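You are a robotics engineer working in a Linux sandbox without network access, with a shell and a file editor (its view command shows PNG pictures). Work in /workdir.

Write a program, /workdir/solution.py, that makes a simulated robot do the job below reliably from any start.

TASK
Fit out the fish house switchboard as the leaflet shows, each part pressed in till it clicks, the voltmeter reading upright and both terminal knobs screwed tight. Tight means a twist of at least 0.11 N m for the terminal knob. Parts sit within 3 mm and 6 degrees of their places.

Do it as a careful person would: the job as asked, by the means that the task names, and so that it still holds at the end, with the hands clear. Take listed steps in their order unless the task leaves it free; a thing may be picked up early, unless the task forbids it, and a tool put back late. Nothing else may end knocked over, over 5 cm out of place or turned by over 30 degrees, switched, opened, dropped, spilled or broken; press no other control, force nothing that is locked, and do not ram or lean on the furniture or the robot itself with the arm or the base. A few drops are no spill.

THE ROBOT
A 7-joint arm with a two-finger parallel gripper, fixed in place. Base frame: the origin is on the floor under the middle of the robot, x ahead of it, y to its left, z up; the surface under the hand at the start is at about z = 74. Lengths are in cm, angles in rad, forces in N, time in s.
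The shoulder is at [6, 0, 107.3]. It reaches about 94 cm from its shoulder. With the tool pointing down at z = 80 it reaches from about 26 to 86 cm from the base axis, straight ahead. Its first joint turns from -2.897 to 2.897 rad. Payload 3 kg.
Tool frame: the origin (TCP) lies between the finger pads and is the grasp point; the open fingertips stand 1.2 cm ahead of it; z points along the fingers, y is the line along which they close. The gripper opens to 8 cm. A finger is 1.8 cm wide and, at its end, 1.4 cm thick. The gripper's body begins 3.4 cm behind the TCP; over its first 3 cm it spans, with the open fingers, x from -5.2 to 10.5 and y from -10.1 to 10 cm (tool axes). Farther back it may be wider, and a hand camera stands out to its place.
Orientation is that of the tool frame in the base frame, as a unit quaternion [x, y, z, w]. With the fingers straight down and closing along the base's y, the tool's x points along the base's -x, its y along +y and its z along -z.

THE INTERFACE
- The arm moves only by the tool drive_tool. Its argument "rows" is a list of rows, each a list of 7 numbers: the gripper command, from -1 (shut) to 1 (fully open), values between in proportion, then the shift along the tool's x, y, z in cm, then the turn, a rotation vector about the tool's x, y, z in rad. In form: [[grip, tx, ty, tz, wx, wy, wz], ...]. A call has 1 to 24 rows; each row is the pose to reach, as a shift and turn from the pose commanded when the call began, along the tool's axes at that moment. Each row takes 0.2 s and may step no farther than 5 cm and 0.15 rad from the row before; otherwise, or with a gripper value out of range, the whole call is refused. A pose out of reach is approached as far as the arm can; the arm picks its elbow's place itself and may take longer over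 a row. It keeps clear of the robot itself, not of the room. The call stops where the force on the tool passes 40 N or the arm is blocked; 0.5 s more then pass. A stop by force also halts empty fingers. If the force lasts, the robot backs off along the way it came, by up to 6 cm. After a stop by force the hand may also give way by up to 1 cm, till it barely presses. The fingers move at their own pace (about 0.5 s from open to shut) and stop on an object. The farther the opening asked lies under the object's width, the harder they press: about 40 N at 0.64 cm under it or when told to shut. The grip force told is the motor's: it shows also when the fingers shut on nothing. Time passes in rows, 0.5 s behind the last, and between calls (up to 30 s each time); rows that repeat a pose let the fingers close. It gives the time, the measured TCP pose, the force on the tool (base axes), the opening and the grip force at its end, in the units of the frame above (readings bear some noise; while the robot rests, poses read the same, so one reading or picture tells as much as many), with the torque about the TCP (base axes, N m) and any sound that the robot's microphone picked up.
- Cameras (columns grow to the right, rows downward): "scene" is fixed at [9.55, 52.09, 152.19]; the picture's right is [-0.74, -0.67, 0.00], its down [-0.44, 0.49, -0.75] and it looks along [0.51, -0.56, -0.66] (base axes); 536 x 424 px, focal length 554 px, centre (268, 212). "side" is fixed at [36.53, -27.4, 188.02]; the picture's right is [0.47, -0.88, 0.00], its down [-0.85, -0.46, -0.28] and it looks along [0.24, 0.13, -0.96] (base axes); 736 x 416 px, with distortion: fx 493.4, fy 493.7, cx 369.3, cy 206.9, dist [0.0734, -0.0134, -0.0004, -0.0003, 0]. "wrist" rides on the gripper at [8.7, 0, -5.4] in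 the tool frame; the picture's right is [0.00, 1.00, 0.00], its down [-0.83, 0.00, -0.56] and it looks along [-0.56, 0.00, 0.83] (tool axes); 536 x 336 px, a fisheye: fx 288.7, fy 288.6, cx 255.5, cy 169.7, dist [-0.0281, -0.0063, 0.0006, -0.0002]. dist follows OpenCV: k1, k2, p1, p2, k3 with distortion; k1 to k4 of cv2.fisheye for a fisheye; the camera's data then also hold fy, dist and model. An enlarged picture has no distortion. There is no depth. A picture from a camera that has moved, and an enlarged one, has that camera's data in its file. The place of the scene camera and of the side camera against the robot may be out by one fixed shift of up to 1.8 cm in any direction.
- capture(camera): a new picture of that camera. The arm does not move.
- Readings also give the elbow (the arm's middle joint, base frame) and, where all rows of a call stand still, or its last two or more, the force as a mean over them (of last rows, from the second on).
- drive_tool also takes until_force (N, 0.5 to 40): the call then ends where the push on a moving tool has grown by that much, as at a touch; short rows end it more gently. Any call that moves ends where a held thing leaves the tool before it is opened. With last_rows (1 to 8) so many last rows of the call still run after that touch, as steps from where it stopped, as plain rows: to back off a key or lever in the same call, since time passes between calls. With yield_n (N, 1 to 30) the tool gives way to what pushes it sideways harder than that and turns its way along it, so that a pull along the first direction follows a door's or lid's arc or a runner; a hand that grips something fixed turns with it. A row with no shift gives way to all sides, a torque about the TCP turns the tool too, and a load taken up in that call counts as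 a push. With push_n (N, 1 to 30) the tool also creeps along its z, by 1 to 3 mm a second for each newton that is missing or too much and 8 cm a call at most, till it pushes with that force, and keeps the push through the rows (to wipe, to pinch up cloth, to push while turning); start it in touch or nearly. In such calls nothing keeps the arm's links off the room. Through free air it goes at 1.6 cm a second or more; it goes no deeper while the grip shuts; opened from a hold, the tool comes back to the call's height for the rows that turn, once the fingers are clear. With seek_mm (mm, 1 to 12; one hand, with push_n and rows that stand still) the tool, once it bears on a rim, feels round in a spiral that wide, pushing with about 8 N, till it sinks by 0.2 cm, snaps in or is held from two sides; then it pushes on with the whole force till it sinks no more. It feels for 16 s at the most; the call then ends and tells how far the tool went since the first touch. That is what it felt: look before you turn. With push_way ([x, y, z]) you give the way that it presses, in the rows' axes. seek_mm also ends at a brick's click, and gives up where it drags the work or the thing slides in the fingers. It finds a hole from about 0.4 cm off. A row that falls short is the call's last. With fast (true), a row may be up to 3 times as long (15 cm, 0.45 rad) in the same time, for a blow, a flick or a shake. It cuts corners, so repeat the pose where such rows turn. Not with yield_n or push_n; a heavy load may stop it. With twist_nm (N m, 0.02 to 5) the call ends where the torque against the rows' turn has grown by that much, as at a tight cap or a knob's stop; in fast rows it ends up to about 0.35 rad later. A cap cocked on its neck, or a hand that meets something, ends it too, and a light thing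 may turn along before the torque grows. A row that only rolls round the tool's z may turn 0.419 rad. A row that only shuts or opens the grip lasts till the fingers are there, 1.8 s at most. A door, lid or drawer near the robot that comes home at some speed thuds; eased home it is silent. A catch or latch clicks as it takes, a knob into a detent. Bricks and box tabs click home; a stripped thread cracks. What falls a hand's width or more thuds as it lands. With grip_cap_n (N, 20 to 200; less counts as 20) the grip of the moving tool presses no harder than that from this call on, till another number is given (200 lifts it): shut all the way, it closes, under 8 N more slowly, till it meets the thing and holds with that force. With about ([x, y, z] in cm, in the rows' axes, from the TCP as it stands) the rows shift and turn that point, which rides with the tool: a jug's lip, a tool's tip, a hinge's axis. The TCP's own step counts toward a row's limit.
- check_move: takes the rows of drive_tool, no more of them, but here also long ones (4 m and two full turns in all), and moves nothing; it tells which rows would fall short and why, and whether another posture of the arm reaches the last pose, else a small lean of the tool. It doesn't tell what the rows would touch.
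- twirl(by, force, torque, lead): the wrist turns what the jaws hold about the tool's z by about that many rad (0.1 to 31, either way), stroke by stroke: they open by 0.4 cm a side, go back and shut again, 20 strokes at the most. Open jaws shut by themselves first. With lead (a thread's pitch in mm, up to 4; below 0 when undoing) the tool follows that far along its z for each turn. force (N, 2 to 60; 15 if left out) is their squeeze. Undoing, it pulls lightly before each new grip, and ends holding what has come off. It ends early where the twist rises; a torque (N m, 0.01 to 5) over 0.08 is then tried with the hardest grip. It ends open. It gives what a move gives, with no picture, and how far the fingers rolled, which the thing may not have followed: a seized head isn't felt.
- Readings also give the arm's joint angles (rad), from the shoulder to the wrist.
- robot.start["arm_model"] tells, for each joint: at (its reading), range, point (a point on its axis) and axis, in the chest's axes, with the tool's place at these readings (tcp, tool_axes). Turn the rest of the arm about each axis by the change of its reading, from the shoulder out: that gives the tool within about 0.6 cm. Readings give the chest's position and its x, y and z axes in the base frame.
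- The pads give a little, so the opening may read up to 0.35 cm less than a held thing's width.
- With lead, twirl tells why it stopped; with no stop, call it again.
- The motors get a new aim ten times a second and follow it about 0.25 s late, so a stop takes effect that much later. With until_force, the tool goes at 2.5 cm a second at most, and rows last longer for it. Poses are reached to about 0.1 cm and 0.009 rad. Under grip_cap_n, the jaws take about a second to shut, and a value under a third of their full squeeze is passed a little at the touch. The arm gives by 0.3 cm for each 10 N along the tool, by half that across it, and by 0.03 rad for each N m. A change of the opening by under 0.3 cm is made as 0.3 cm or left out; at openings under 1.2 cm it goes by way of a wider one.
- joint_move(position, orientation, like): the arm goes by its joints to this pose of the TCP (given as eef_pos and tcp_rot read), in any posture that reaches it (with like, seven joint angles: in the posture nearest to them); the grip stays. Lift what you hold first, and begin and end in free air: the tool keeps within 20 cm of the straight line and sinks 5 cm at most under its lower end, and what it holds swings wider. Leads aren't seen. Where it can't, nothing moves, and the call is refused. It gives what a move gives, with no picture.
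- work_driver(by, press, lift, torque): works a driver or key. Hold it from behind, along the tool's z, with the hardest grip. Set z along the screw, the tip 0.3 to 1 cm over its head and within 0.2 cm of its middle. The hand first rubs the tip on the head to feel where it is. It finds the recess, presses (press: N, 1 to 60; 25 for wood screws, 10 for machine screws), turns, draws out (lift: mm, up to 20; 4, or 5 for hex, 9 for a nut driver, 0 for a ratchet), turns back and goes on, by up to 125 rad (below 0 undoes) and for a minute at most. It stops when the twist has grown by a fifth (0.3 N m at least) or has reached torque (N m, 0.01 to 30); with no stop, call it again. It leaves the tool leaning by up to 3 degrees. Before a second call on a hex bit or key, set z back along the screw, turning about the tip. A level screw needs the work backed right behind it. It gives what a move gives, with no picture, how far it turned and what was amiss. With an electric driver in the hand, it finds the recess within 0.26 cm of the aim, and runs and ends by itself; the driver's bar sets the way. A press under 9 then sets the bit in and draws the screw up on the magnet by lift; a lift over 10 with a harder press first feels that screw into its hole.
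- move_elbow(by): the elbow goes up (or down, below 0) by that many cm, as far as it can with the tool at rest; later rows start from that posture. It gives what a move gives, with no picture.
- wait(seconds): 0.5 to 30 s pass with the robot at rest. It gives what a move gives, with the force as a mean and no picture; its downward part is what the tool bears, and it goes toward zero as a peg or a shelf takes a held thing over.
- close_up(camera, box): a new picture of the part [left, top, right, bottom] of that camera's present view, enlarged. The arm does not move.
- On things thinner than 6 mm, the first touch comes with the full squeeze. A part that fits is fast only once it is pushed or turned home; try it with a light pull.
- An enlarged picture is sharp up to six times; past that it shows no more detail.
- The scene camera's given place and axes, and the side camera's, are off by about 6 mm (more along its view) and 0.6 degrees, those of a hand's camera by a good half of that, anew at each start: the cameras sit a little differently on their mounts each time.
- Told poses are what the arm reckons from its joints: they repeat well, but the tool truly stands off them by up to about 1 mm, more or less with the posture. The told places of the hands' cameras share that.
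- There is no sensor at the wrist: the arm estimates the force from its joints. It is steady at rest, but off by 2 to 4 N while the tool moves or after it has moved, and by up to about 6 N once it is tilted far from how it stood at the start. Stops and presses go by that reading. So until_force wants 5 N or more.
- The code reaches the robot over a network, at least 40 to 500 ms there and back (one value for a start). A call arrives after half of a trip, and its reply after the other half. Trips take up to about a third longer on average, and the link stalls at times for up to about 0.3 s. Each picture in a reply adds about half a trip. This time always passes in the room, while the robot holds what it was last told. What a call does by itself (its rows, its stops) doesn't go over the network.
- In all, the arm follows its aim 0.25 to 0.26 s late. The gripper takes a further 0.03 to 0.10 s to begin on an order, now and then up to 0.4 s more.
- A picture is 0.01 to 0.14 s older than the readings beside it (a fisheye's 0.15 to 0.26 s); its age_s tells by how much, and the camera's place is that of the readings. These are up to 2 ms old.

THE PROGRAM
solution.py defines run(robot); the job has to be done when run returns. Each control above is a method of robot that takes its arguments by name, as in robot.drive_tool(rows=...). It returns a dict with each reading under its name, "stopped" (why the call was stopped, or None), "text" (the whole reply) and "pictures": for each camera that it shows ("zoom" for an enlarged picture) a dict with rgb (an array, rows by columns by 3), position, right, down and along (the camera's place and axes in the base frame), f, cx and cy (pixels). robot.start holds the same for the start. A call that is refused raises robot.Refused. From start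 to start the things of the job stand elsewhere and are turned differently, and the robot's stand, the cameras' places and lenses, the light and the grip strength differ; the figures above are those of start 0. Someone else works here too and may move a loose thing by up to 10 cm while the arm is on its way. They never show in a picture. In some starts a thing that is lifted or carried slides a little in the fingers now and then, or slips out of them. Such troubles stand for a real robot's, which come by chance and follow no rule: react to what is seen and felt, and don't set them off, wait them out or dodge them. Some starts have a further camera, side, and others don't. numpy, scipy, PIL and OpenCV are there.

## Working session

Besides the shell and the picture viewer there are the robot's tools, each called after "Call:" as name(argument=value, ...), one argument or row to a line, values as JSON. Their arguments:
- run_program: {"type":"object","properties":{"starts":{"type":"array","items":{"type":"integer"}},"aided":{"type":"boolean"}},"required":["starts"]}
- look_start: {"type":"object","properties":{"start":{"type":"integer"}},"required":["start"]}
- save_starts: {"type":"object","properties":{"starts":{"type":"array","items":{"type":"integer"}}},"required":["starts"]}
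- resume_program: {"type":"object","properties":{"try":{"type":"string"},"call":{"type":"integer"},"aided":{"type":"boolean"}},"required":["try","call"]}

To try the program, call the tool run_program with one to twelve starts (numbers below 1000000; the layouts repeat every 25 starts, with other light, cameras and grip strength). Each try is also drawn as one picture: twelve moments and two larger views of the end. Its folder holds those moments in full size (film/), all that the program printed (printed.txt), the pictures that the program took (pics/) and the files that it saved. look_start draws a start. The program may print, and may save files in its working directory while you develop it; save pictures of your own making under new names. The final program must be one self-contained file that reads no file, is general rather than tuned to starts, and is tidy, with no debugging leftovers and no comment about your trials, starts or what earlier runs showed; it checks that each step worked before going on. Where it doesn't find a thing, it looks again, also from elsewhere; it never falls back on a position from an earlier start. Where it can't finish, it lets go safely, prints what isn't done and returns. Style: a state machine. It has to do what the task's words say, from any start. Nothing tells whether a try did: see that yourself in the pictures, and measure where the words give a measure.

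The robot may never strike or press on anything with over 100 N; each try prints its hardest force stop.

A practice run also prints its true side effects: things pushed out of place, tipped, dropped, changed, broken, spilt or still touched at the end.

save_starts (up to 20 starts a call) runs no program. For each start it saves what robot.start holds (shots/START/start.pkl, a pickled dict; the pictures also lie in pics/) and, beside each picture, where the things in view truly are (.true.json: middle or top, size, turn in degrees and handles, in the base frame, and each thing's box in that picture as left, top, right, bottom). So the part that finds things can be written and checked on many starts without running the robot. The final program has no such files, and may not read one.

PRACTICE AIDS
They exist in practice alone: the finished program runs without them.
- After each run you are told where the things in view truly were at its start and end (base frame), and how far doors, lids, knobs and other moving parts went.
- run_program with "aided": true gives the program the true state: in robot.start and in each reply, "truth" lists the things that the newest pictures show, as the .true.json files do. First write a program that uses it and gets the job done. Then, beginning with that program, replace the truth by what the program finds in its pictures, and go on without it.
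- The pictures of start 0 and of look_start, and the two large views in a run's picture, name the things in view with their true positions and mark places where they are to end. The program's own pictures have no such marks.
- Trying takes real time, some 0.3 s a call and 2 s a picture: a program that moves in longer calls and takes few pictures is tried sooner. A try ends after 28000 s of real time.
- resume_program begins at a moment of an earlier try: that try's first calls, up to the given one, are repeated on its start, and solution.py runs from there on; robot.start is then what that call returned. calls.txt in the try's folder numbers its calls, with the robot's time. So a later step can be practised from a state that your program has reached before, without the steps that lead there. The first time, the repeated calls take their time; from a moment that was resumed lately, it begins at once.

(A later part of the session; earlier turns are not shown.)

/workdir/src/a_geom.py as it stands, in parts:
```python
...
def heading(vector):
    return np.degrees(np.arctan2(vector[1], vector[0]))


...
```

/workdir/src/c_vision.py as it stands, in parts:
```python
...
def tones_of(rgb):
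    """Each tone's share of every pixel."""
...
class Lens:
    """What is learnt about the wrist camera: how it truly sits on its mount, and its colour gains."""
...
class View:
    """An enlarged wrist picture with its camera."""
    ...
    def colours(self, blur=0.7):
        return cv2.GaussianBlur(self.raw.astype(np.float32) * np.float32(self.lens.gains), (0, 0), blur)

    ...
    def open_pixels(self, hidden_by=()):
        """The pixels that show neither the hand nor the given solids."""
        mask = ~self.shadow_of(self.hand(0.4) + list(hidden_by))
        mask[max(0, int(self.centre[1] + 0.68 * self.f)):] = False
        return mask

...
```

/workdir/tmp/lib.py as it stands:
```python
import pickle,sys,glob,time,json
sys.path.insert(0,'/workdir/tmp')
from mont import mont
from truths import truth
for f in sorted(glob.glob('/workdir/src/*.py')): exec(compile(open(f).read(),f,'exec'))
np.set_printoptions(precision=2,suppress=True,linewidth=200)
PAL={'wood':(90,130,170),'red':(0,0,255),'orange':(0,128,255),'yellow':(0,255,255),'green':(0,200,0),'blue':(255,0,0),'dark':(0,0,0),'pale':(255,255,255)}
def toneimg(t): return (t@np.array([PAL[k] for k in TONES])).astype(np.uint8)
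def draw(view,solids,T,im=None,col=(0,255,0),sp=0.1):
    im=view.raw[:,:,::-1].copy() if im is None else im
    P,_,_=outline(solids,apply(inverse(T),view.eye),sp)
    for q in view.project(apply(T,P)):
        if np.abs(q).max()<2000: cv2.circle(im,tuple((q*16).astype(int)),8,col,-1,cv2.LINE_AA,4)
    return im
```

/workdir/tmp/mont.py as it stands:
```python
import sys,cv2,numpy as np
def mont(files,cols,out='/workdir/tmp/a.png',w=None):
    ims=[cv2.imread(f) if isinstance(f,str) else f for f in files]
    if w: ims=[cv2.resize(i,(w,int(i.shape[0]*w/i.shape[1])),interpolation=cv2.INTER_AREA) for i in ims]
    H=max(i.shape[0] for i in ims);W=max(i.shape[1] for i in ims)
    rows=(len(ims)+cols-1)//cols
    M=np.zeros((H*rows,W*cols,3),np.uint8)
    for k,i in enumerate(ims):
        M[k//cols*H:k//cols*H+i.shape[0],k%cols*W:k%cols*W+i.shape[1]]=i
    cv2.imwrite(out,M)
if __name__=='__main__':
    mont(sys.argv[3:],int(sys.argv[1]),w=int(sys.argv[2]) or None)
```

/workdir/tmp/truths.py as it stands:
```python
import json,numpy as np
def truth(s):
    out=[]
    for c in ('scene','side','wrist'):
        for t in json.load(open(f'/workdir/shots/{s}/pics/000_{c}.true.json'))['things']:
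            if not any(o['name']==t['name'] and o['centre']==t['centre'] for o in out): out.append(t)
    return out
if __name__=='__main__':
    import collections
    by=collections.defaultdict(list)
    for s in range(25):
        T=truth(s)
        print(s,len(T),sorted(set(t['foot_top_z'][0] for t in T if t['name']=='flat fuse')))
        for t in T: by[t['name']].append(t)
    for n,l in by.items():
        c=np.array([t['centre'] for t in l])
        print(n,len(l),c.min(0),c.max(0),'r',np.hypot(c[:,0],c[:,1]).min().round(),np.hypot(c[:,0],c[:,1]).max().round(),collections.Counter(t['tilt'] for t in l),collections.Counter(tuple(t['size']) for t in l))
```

Call:
run_program(
  starts=[4,21,23],
)

```text
start 4: the program ran to its end; ended at 58 s after 30 calls; force stops 0; side effects: none; picture: runs/014_start4/film.png
truly, at the start (base frame, cm): flat fuse middle [29.6, -31.2, 74.2], turned -52.0 degrees; flat fuse middle [45.5, -25.8, 74.2], turned 58.0 degrees; flat fuse middle [22.3, -40.5, 74.2], turned -61.0 degrees; flat fuse middle [46.6, -21.5, 74.2], turned 146.0 degrees; flat fuse middle [42.3, -34.4, 74.2], turned 67.0 degrees; flat fuse middle [36.8, -22.7, 74.2], turned -28.0 degrees; fuse cover middle [27.0, -55.5, 75.2], turned 149.0 degrees; cube relay middle [50.4, -16.9, 75.4], turned -81.0 degrees; cube relay middle [83.0, -23.7, 75.4], turned -135.0 degrees; rocker switch middle [78.5, -2.5, 75.2], turned -144.0 degrees; rocker switch middle [79.9, -16.4, 75.2], turned 41.0 degrees; rocker switch middle [75.4, 13.2, 75.2], turned 170.0 degrees; voltmeter middle [64.0, -2.6, 75.8], turned -135.0 degrees; usb charger middle [88.7, -2.4, 75.8], turned -177.0 degrees; power outlet middle [54.4, -6.3, 75.8], turned -156.0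 degrees; dome lamp middle [74.5, -10.8, 75.7], turned -103.0 degrees
truly, at the end (base frame, cm): flat fuse middle [29.6, -31.2, 74.2], turned -52.0 degrees; flat fuse middle [45.5, -25.8, 74.2], turned 58.0 degrees; flat fuse middle [22.3, -40.5, 74.2], turned -61.0 degrees; flat fuse middle [46.6, -21.5, 74.2], turned 146.0 degrees; flat fuse middle [42.3, -34.4, 74.2], turned 67.0 degrees; flat fuse middle [36.8, -22.7, 74.2], turned -28.0 degrees; fuse cover middle [27.0, -55.5, 75.2], turned 149.0 degrees; cube relay middle [50.4, -16.9, 75.4], turned -81.0 degrees; cube relay middle [83.0, -23.7, 75.4], turned -135.0 degrees; rocker switch middle [78.5, -2.5, 75.2], turned -144.0 degrees; rocker switch middle [79.9, -16.4, 75.2], turned 41.0 degrees; rocker switch middle [75.4, 13.2, 75.2], turned 170.0 degrees; voltmeter middle [64.0, -2.6, 75.8], turned -135.0 degrees; usb charger middle [88.7, -2.4, 75.8], turned -177.0 degrees; power outlet middle [54.4, -6.3, 75.8], turned -156.0 degrees; dome lamp middle [74.5, -10.8, 75.7], turned -103.0 degrees
board [ 61.35 -28.89  78.48] -135.2 0.43 0.91 259 0.3s
cal [-0.09  0.41 -0.06  0.45  0.13  0.08] [ 61.46 -28.91  78.43] -134.86 0.92
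touch True 78.15 [-0.6  0.   7.8]
cal [-0.09  0.36  0.22  0.45  0.13  0.12] [ 61.46 -28.91  78.15] -134.9 0.93

start 21: the program ran to its end; ended at 50 s after 27 calls; force stops 0; side effects: none; picture: runs/014_start21/film.png
truly, at the start (base frame, cm): flat fuse middle [48.0, 4.8, 74.2], turned 165.0 degrees; flat fuse middle [70.8, -22.7, 74.2], turned 121.0 degrees; flat fuse middle [65.1, -13.3, 74.2], turned 22.0 degrees; flat fuse middle [43.0, -25.6, 74.2], turned 105.0 degrees; flat fuse middle [76.9, -33.9, 74.2], turned -132.0 degrees; flat fuse middle [71.8, -16.1, 74.2], turned 117.0 degrees; fuse cover middle [45.3, -5.6, 75.2], turned -151.0 degrees; cube relay middle [66.6, 29.4, 75.4], turned 31.0 degrees; cube relay middle [66.1, 41.4, 75.4], turned 155.0 degrees; rocker switch middle [50.4, 43.9, 75.2], turned -118.0 degrees; rocker switch middle [47.4, 12.9, 75.2], turned -82.0 degrees; rocker switch middle [52.6, 19.9, 75.2], turned -77.0 degrees; voltmeter middle [78.8, 45.1, 75.8], turned -133.0 degrees; usb charger middle [60.0, 52.1, 75.8], turned -145.0 degrees; power outlet middle [52.1, 28.5, 75.8], turned 67.0 degrees; dome lamp middle [43.2, 34.3, 75.7], turned -101.0 degrees
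truly, at the end (base frame, cm): flat fuse middle [48.0, 4.8, 74.2], turned 165.0 degrees; flat fuse middle [70.8, -22.7, 74.2], turned 121.0 degrees; flat fuse middle [65.1, -13.3, 74.2], turned 22.0 degrees; flat fuse middle [43.0, -25.6, 74.2], turned 105.0 degrees; flat fuse middle [76.9, -33.9, 74.2], turned -132.0 degrees; flat fuse middle [71.8, -16.1, 74.2], turned 117.0 degrees; fuse cover middle [45.3, -5.6, 75.2], turned -151.0 degrees; cube relay middle [66.6, 29.4, 75.4], turned 31.0 degrees; cube relay middle [66.1, 41.4, 75.4], turned 155.0 degrees; rocker switch middle [50.4, 43.9, 75.2], turned -118.0 degrees; rocker switch middle [47.4, 12.9, 75.2], turned -82.0 degrees; rocker switch middle [52.6, 19.9, 75.2], turned -77.0 degrees; voltmeter middle [78.8, 45.1, 75.8], turned -133.0 degrees; usb charger middle [60.0, 52.1, 75.8], turned -145.0 degrees; power outlet middle [52.1, 28.5, 75.8], turned 67.0 degrees; dome lamp middle [43.2, 34.3, 75.7], turned -101.0 degrees
board [64.65  7.44 77.5 ] -90.2 0.56 0.93 322 0.3s
cal [ 0.26 -0.44 -0.03  0.1   0.3   0.15] [63.92  8.01 77.34] -90.28 0.94
touch True 78.19 [-8.3  0.5 16.5]
cal [ 0.26 -0.3  -0.87  0.09  0.28  0.23] [63.92  8.01 78.19] -90.36 0.94

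start 23: the program ran to its end; ended at 52 s after 31 calls; force stops 0; side effects: none; picture: runs/014_start23/film.png
truly, at the start (base frame, cm): flat fuse middle [58.3, -58.6, 74.2], turned 72.0 degrees; flat fuse middle [35.7, -39.7, 74.2], turned -72.0 degrees; flat fuse middle [38.9, -78.1, 74.2], turned -159.0 degrees; flat fuse middle [72.2, -42.2, 74.2], turned 20.0 degrees; flat fuse middle [45.6, -53.9, 74.2], turned 159.0 degrees; flat fuse middle [42.5, -62.2, 74.2], turned 90.0 degrees; fuse cover middle [50.5, -65.8, 75.2], turned 5.0 degrees; cube relay middle [75.8, -7.0, 75.4], turned 104.0 degrees; cube relay middle [48.3, -17.3, 75.4], turned -153.0 degrees; rocker switch middle [45.2, -29.4, 75.2], turned 64.0 degrees; rocker switch middle [79.7, -19.0, 75.2], turned 130.0 degrees; rocker switch middle [71.5, -18.2, 75.2], turned -73.0 degrees; voltmeter middle [87.5, -8.2, 75.8], turned -46.0 degrees; usb charger middle [55.3, -9.0, 75.8], turned 143.0 degrees; power outlet middle [88.6, -24.7, 75.8], turned 121.0 degrees; dome lamp middle [77.9, -30.2, 75.7], turned 75.0 degrees
truly, at the end (base frame, cm): flat fuse middle [58.3, -58.6, 74.2], turned 72.0 degrees; flat fuse middle [35.7, -39.7, 74.2], turned -72.0 degrees; flat fuse middle [38.9, -78.1, 74.2], turned -159.0 degrees; flat fuse middle [72.2, -42.2, 74.2], turned 20.0 degrees; flat fuse middle [45.6, -53.9, 74.2], turned 159.0 degrees; flat fuse middle [42.5, -62.2, 74.2], turned 90.0 degrees; fuse cover middle [50.5, -65.8, 75.2], turned 5.0 degrees; cube relay middle [75.8, -7.0, 75.4], turned 104.0 degrees; cube relay middle [48.3, -17.3, 75.4], turned -153.0 degrees; rocker switch middle [45.2, -29.4, 75.2], turned 64.0 degrees; rocker switch middle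 [79.7, -19.0, 75.2], turned 130.0 degrees; rocker switch middle [71.5, -18.2, 75.2], turned -73.0 degrees; voltmeter middle [87.5, -8.2, 75.8], turned -46.0 degrees; usb charger middle [55.3, -9.0, 75.8], turned 143.0 degrees; power outlet middle [88.6, -24.7, 75.8], turned 121.0 degrees; dome lamp middle [77.9, -30.2, 75.7], turned 75.0 degrees
board [39.9  23.36 78.33] 21.5 0.54 0.04 372 0.3s
board [ 58.35 -39.22  78.28] -134.4 0.54 0.96 296 0.3s
cal [-0.24 -0.04  0.05  0.05 -0.34  1.02] [ 57.98 -39.61  78.18] -135.62 0.94
touch True 78.24 [-2.2  3.3  9.7]
cal [-0.23  0.   -0.    0.09 -0.43  1.36] [ 57.97 -39.6   78.24] -135.98 0.94
```

```bash
cd /workdir
cat >> tmp/lib.py <<'EOF'
def mkview(rec,lens):
    name,raw,f,centre,told,opening=rec[:6]
    v=View(dict(rgb=raw,f=f,cx=centre[0]+.5,cy=centre[1]+.5,right=told[:3,0],down=told[:3,1],along=told[:3,2],position=told[:3,3]),lens,opening); v.name=name; return v
def load(path):
    D=pickle.load(open(path,'rb')); L=Lens(D['seating'],D['gains']); D['lens']=L; D['V']=[mkview(r,L) for r in D['views']]; return D
EOF
cat > tmp/t5.py <<'EOF'
exec(open('/workdir/tmp/lib.py').read())
ims=[]
for s in (4,21):
    D=load(f'runs/014_start{s}/survey.pkl'); V=[v for v in D['V'] if v.name=='survey']
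    ims+=[v.raw[:,:,::-1] for v in V]+[toneimg(tones_of(v.colours())*v.open_pixels()[...,None]) for v in V]
mont(ims,6,w=330)
EOF
python3 tmp/t5.py
```

```text
(no output)
```

View /workdir/tmp/a.png

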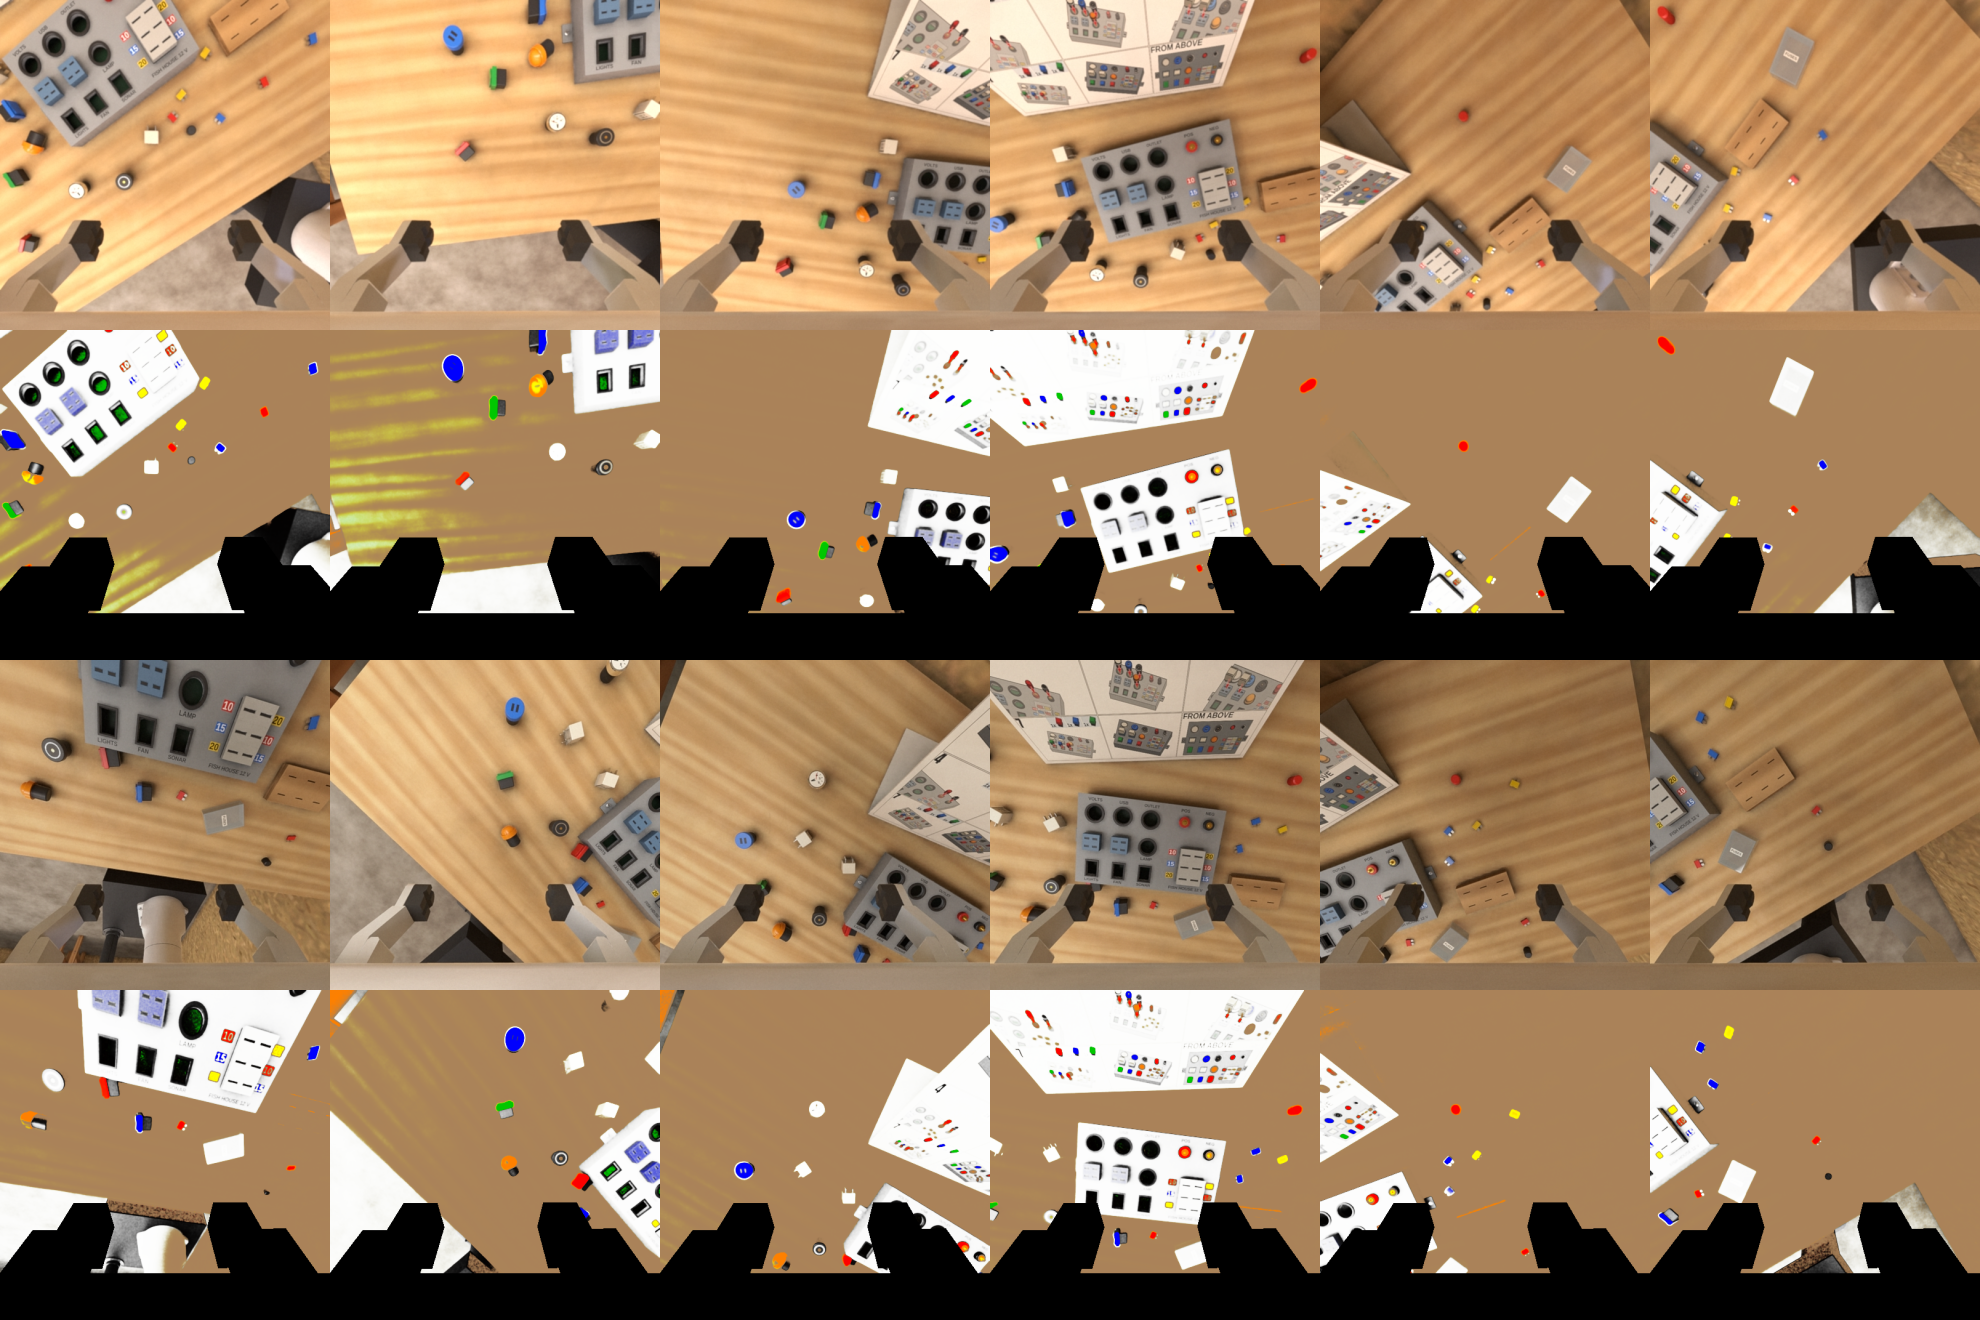

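```bash
cd /workdir && wc -l src/*.py && cat src/a_geom.py
```

```text
  198 src/a_geom.py
  198 src/b_models.py
  331 src/c_vision.py
   96 src/d_arm.py
   79 src/e_hand.py
  139 src/f_room.py
 1041 total
"""Fits out the fish house switchboard in the leaflet's order.

Lengths are in cm and poses are 4 x 4 matrices. Everything is found with the wrist
camera, by laying known shapes over its pictures.
"""
import copy
import itertools
from dataclasses import dataclass, field

import cv2
import numpy as np
from scipy import ndimage
from scipy.spatial.transform import Rotation

X, Y, Z = np.eye(3)


# ---------------------------------------------------------------- poses

def pose(place=(0, 0, 0), axes=None):
    out = np.eye(4)
    out[:3, 3] = place
    if axes is not None:
        out[:3, :3] = axes
    return out


def poses_from(places, axes):
    out = np.tile(np.eye(4), (len(places), 1, 1))
    out[:, :3, 3], out[:, :3, :3] = places, axes
    return out


def turn(axis, degrees):
    return pose(axes=Rotation.from_rotvec(np.asarray(axis, float) * np.radians(degrees)).as_matrix())


def nudge(six):
    """The pose given by a shift and a rotation vector."""
    return pose(six[:3], Rotation.from_rotvec(six[3:]).as_matrix())


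def as_six(transform):
    return np.r_[transform[:3, 3], Rotation.from_matrix(transform[:3, :3]).as_rotvec()]


def inverse(transform):
    back = transform[:3, :3].T
    return pose(-back @ transform[:3, 3], back)


def apply(transform, points):
    return np.asarray(points, float) @ transform[:3, :3].T + transform[:3, 3]


def raised(transform, by):
    return pose(by * Z) @ transform


def unit(vectors):
    return vectors / np.maximum(np.linalg.norm(vectors, axis=-1, keepdims=True), 1e-12)


def heading(vector):
    return np.degrees(np.arctan2(vector[1], vector[0]))


def wrapped(degrees):
    return (degrees + 180) % 360 - 180


def angle_between(a, b):
    return np.degrees(np.arccos(np.clip(unit(a) @ unit(b), -1, 1)))


# ---------------------------------------------------------------- solids

class Solid:
    """A convex body of one paint: a stack of rings with equally many corners."""

    def __init__(self, rings, paint, fillet=0.0):
        rings = np.asarray(rings, float)
        self.paint, self.fillet, self.axes = paint, fillet, np.eye(3)
        levels, corners = rings.shape[:2]
        self.points = rings.reshape(-1, 3)
        self.middle = self.points.mean(0)
        self.radius = np.linalg.norm(self.points - self.middle, axis=1).max()
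        onward = np.roll(rings, -1, axis=1)
        sides = np.cross(onward[:-1] - rings[:-1], rings[1:] - rings[:-1]).reshape(-1, 3)
        cap = np.cross(rings[0], onward[0]).sum(0)
        normals = unit(np.vstack([sides, cap, cap]))
        anchors = np.vstack([rings[:-1].reshape(-1, 3), rings[0, 0], rings[-1, 0]])
        self.normals = normals * np.sign(((anchors - self.middle) * normals).sum(1))[:, None]
        self.offsets = (anchors * self.normals).sum(1)

        index = np.arange(levels * corners).reshape(levels, corners)
        walls = index[:-1]
        below = np.vstack([np.full(corners, len(sides)), walls])
        above = np.vstack([walls, np.full(corners, len(sides) + 1)])
        around = np.stack([index, np.roll(index, -1, 1), below, above], -1)
        upward = np.stack([walls, index[1:], np.roll(walls, 1, 1), walls], -1)
        self.is_print = np.linalg.norm(rings[-1].mean(0) - rings[0].mean(0)) < 0.02
        self.edges = around[-1] if self.is_print else np.vstack([around.reshape(-1, 4), upward.reshape(-1, 4)])

    def moved(self, transform, paint=None):
        out = copy.copy(self)
        out.paint, out.axes = paint or self.paint, transform[:3, :3] @ self.axes
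        out.points, out.middle = apply(transform, self.points), apply(transform, self.middle)
        out.normals = self.normals @ transform[:3, :3].T
        out.offsets = self.offsets + out.normals @ transform[:3, 3]
        return out

    def hit(self, origin, rays):
        """How far each ray runs before it enters the body (infinite for a miss)."""
        out = np.full(len(rays), np.inf)
        gap = self.middle - origin
        near = gap @ gap - (rays @ gap) ** 2 < self.radius ** 2
        slope = rays[near] @ self.normals.T
        reach = (self.offsets - self.normals @ origin) / np.where(np.abs(slope) < 1e-9, 1e-9, slope)
        enter = np.where(slope <= -1e-9, reach, -np.inf).max(1)
        leave = np.where(slope > -1e-9, reach, np.inf).min(1)
        out[near] = np.where((enter < leave) & (enter > 0), enter, np.inf)
        return out


def prism(outline, low, high, paint, fillet=0.0):
    outline = np.asarray(outline, float)
    return Solid([np.c_[outline, np.full(len(outline), z)] for z in (low, high)], paint, fillet)


def box(at, size, low, high, paint, fillet=0.0):
    return prism(np.add(at, np.multiply([(-1, -1), (1, -1), (1, 1), (-1, 1)], size) / 2), low, high, paint, fillet)


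def lathe(at, profile, paint, corners=32):
    """A round body from its (radius, height) pairs."""
    angles = np.arange(corners) * 2 * np.pi / corners
    circle = np.c_[np.cos(angles), np.sin(angles)]
    return Solid([np.c_[np.add(at, r * circle), np.full(corners, z)] for r, z in profile], paint)


def patch(at, size, height, paint):
    """A flat print: a rectangle, or a disc where the size is one number."""
    if np.ndim(size) == 0:
        return lathe(at, [(size / 2, height), (size / 2, height + 0.004)], paint)
    return box(at, size, height, height + 0.004, paint)


def moved(solids, transform, paint=None):
    return [solid.moved(transform, paint) for solid in solids]


def cast(solids, origin, rays):
    """For each ray, the index of the first solid that it meets (or -1) and the distance."""
    depths = np.array([solid.hit(origin, rays) for solid in solids])
    depth = depths.min(0)
    return np.where(np.isfinite(depth), depths.argmin(0), -1), depth


FAR = 3.0


class Blocks:
    """The boxes round some solids, for telling how near other boxes come to them."""

    def __init__(self, solids, grown=0.0):
        solids = [solid for solid in solids if not solid.is_print]
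        low, high = (np.array([end(solid.points @ solid.axes, 0) for solid in solids]) for end in (np.min, np.max))
        self.axes, self.middles = np.array([solid.axes for solid in solids]), (low + high) / 2
        self.halves = (high - low) / 2 + grown
        self.poses = poses_from((self.axes @ self.middles[:, :, None])[:, :, 0], self.axes)

    def gaps(self, poses, halves):
        """For each row of boxes, a lower bound of its distance from the nearest block, FAR at the most."""
        count, each = poses.shape[:2]
        poses, halves = poses.reshape(-1, 4, 4), np.broadcast_to(halves, (count, each, 3)).reshape(-1, 3)
        offsets = (poses[:, :3, 3] @ np.hstack(self.axes)).reshape(len(poses), -1, 3) - self.middles
        near = (np.abs(offsets) - self.halves).max(2) < np.linalg.norm(halves, axis=1)[:, None] + FAR
        theirs, mine = np.nonzero(near)
        own = poses[theirs, :3, :3].transpose(0, 2, 1) @ self.axes[mine]
        ways = unit(np.concatenate([np.broadcast_to(np.eye(3), own.shape), own]
                                   + [np.cross(axis, own) + 1e-6 * axis for axis in np.eye(3)], 1))
        apart = (np.abs(ways @ offsets[theirs, mine, :, None]) - np.abs(ways) @ self.halves[mine, :, None]
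                 - np.abs(ways @ own.transpose(0, 2, 1)) @ halves[theirs, :, None])
        gaps = np.full(count, FAR)
        np.minimum.at(gaps, theirs // each, apart.max((1, 2)))
        return gaps

    def gaps_to(self, others, frames):
        """The same for other blocks, carried in each of the frames."""
        return self.gaps(frames[:, None] @ others.poses, others.halves)

    def lowest(self, frames):
        """The height of the lowest corner, with the blocks carried in each of the frames."""
        ups = (frames[:, None] @ self.poses)[:, :, 2]
        return (ups[:, :, 3] - (np.abs(ups[:, :, :3]) * self.halves).sum(2)).min(1)
```

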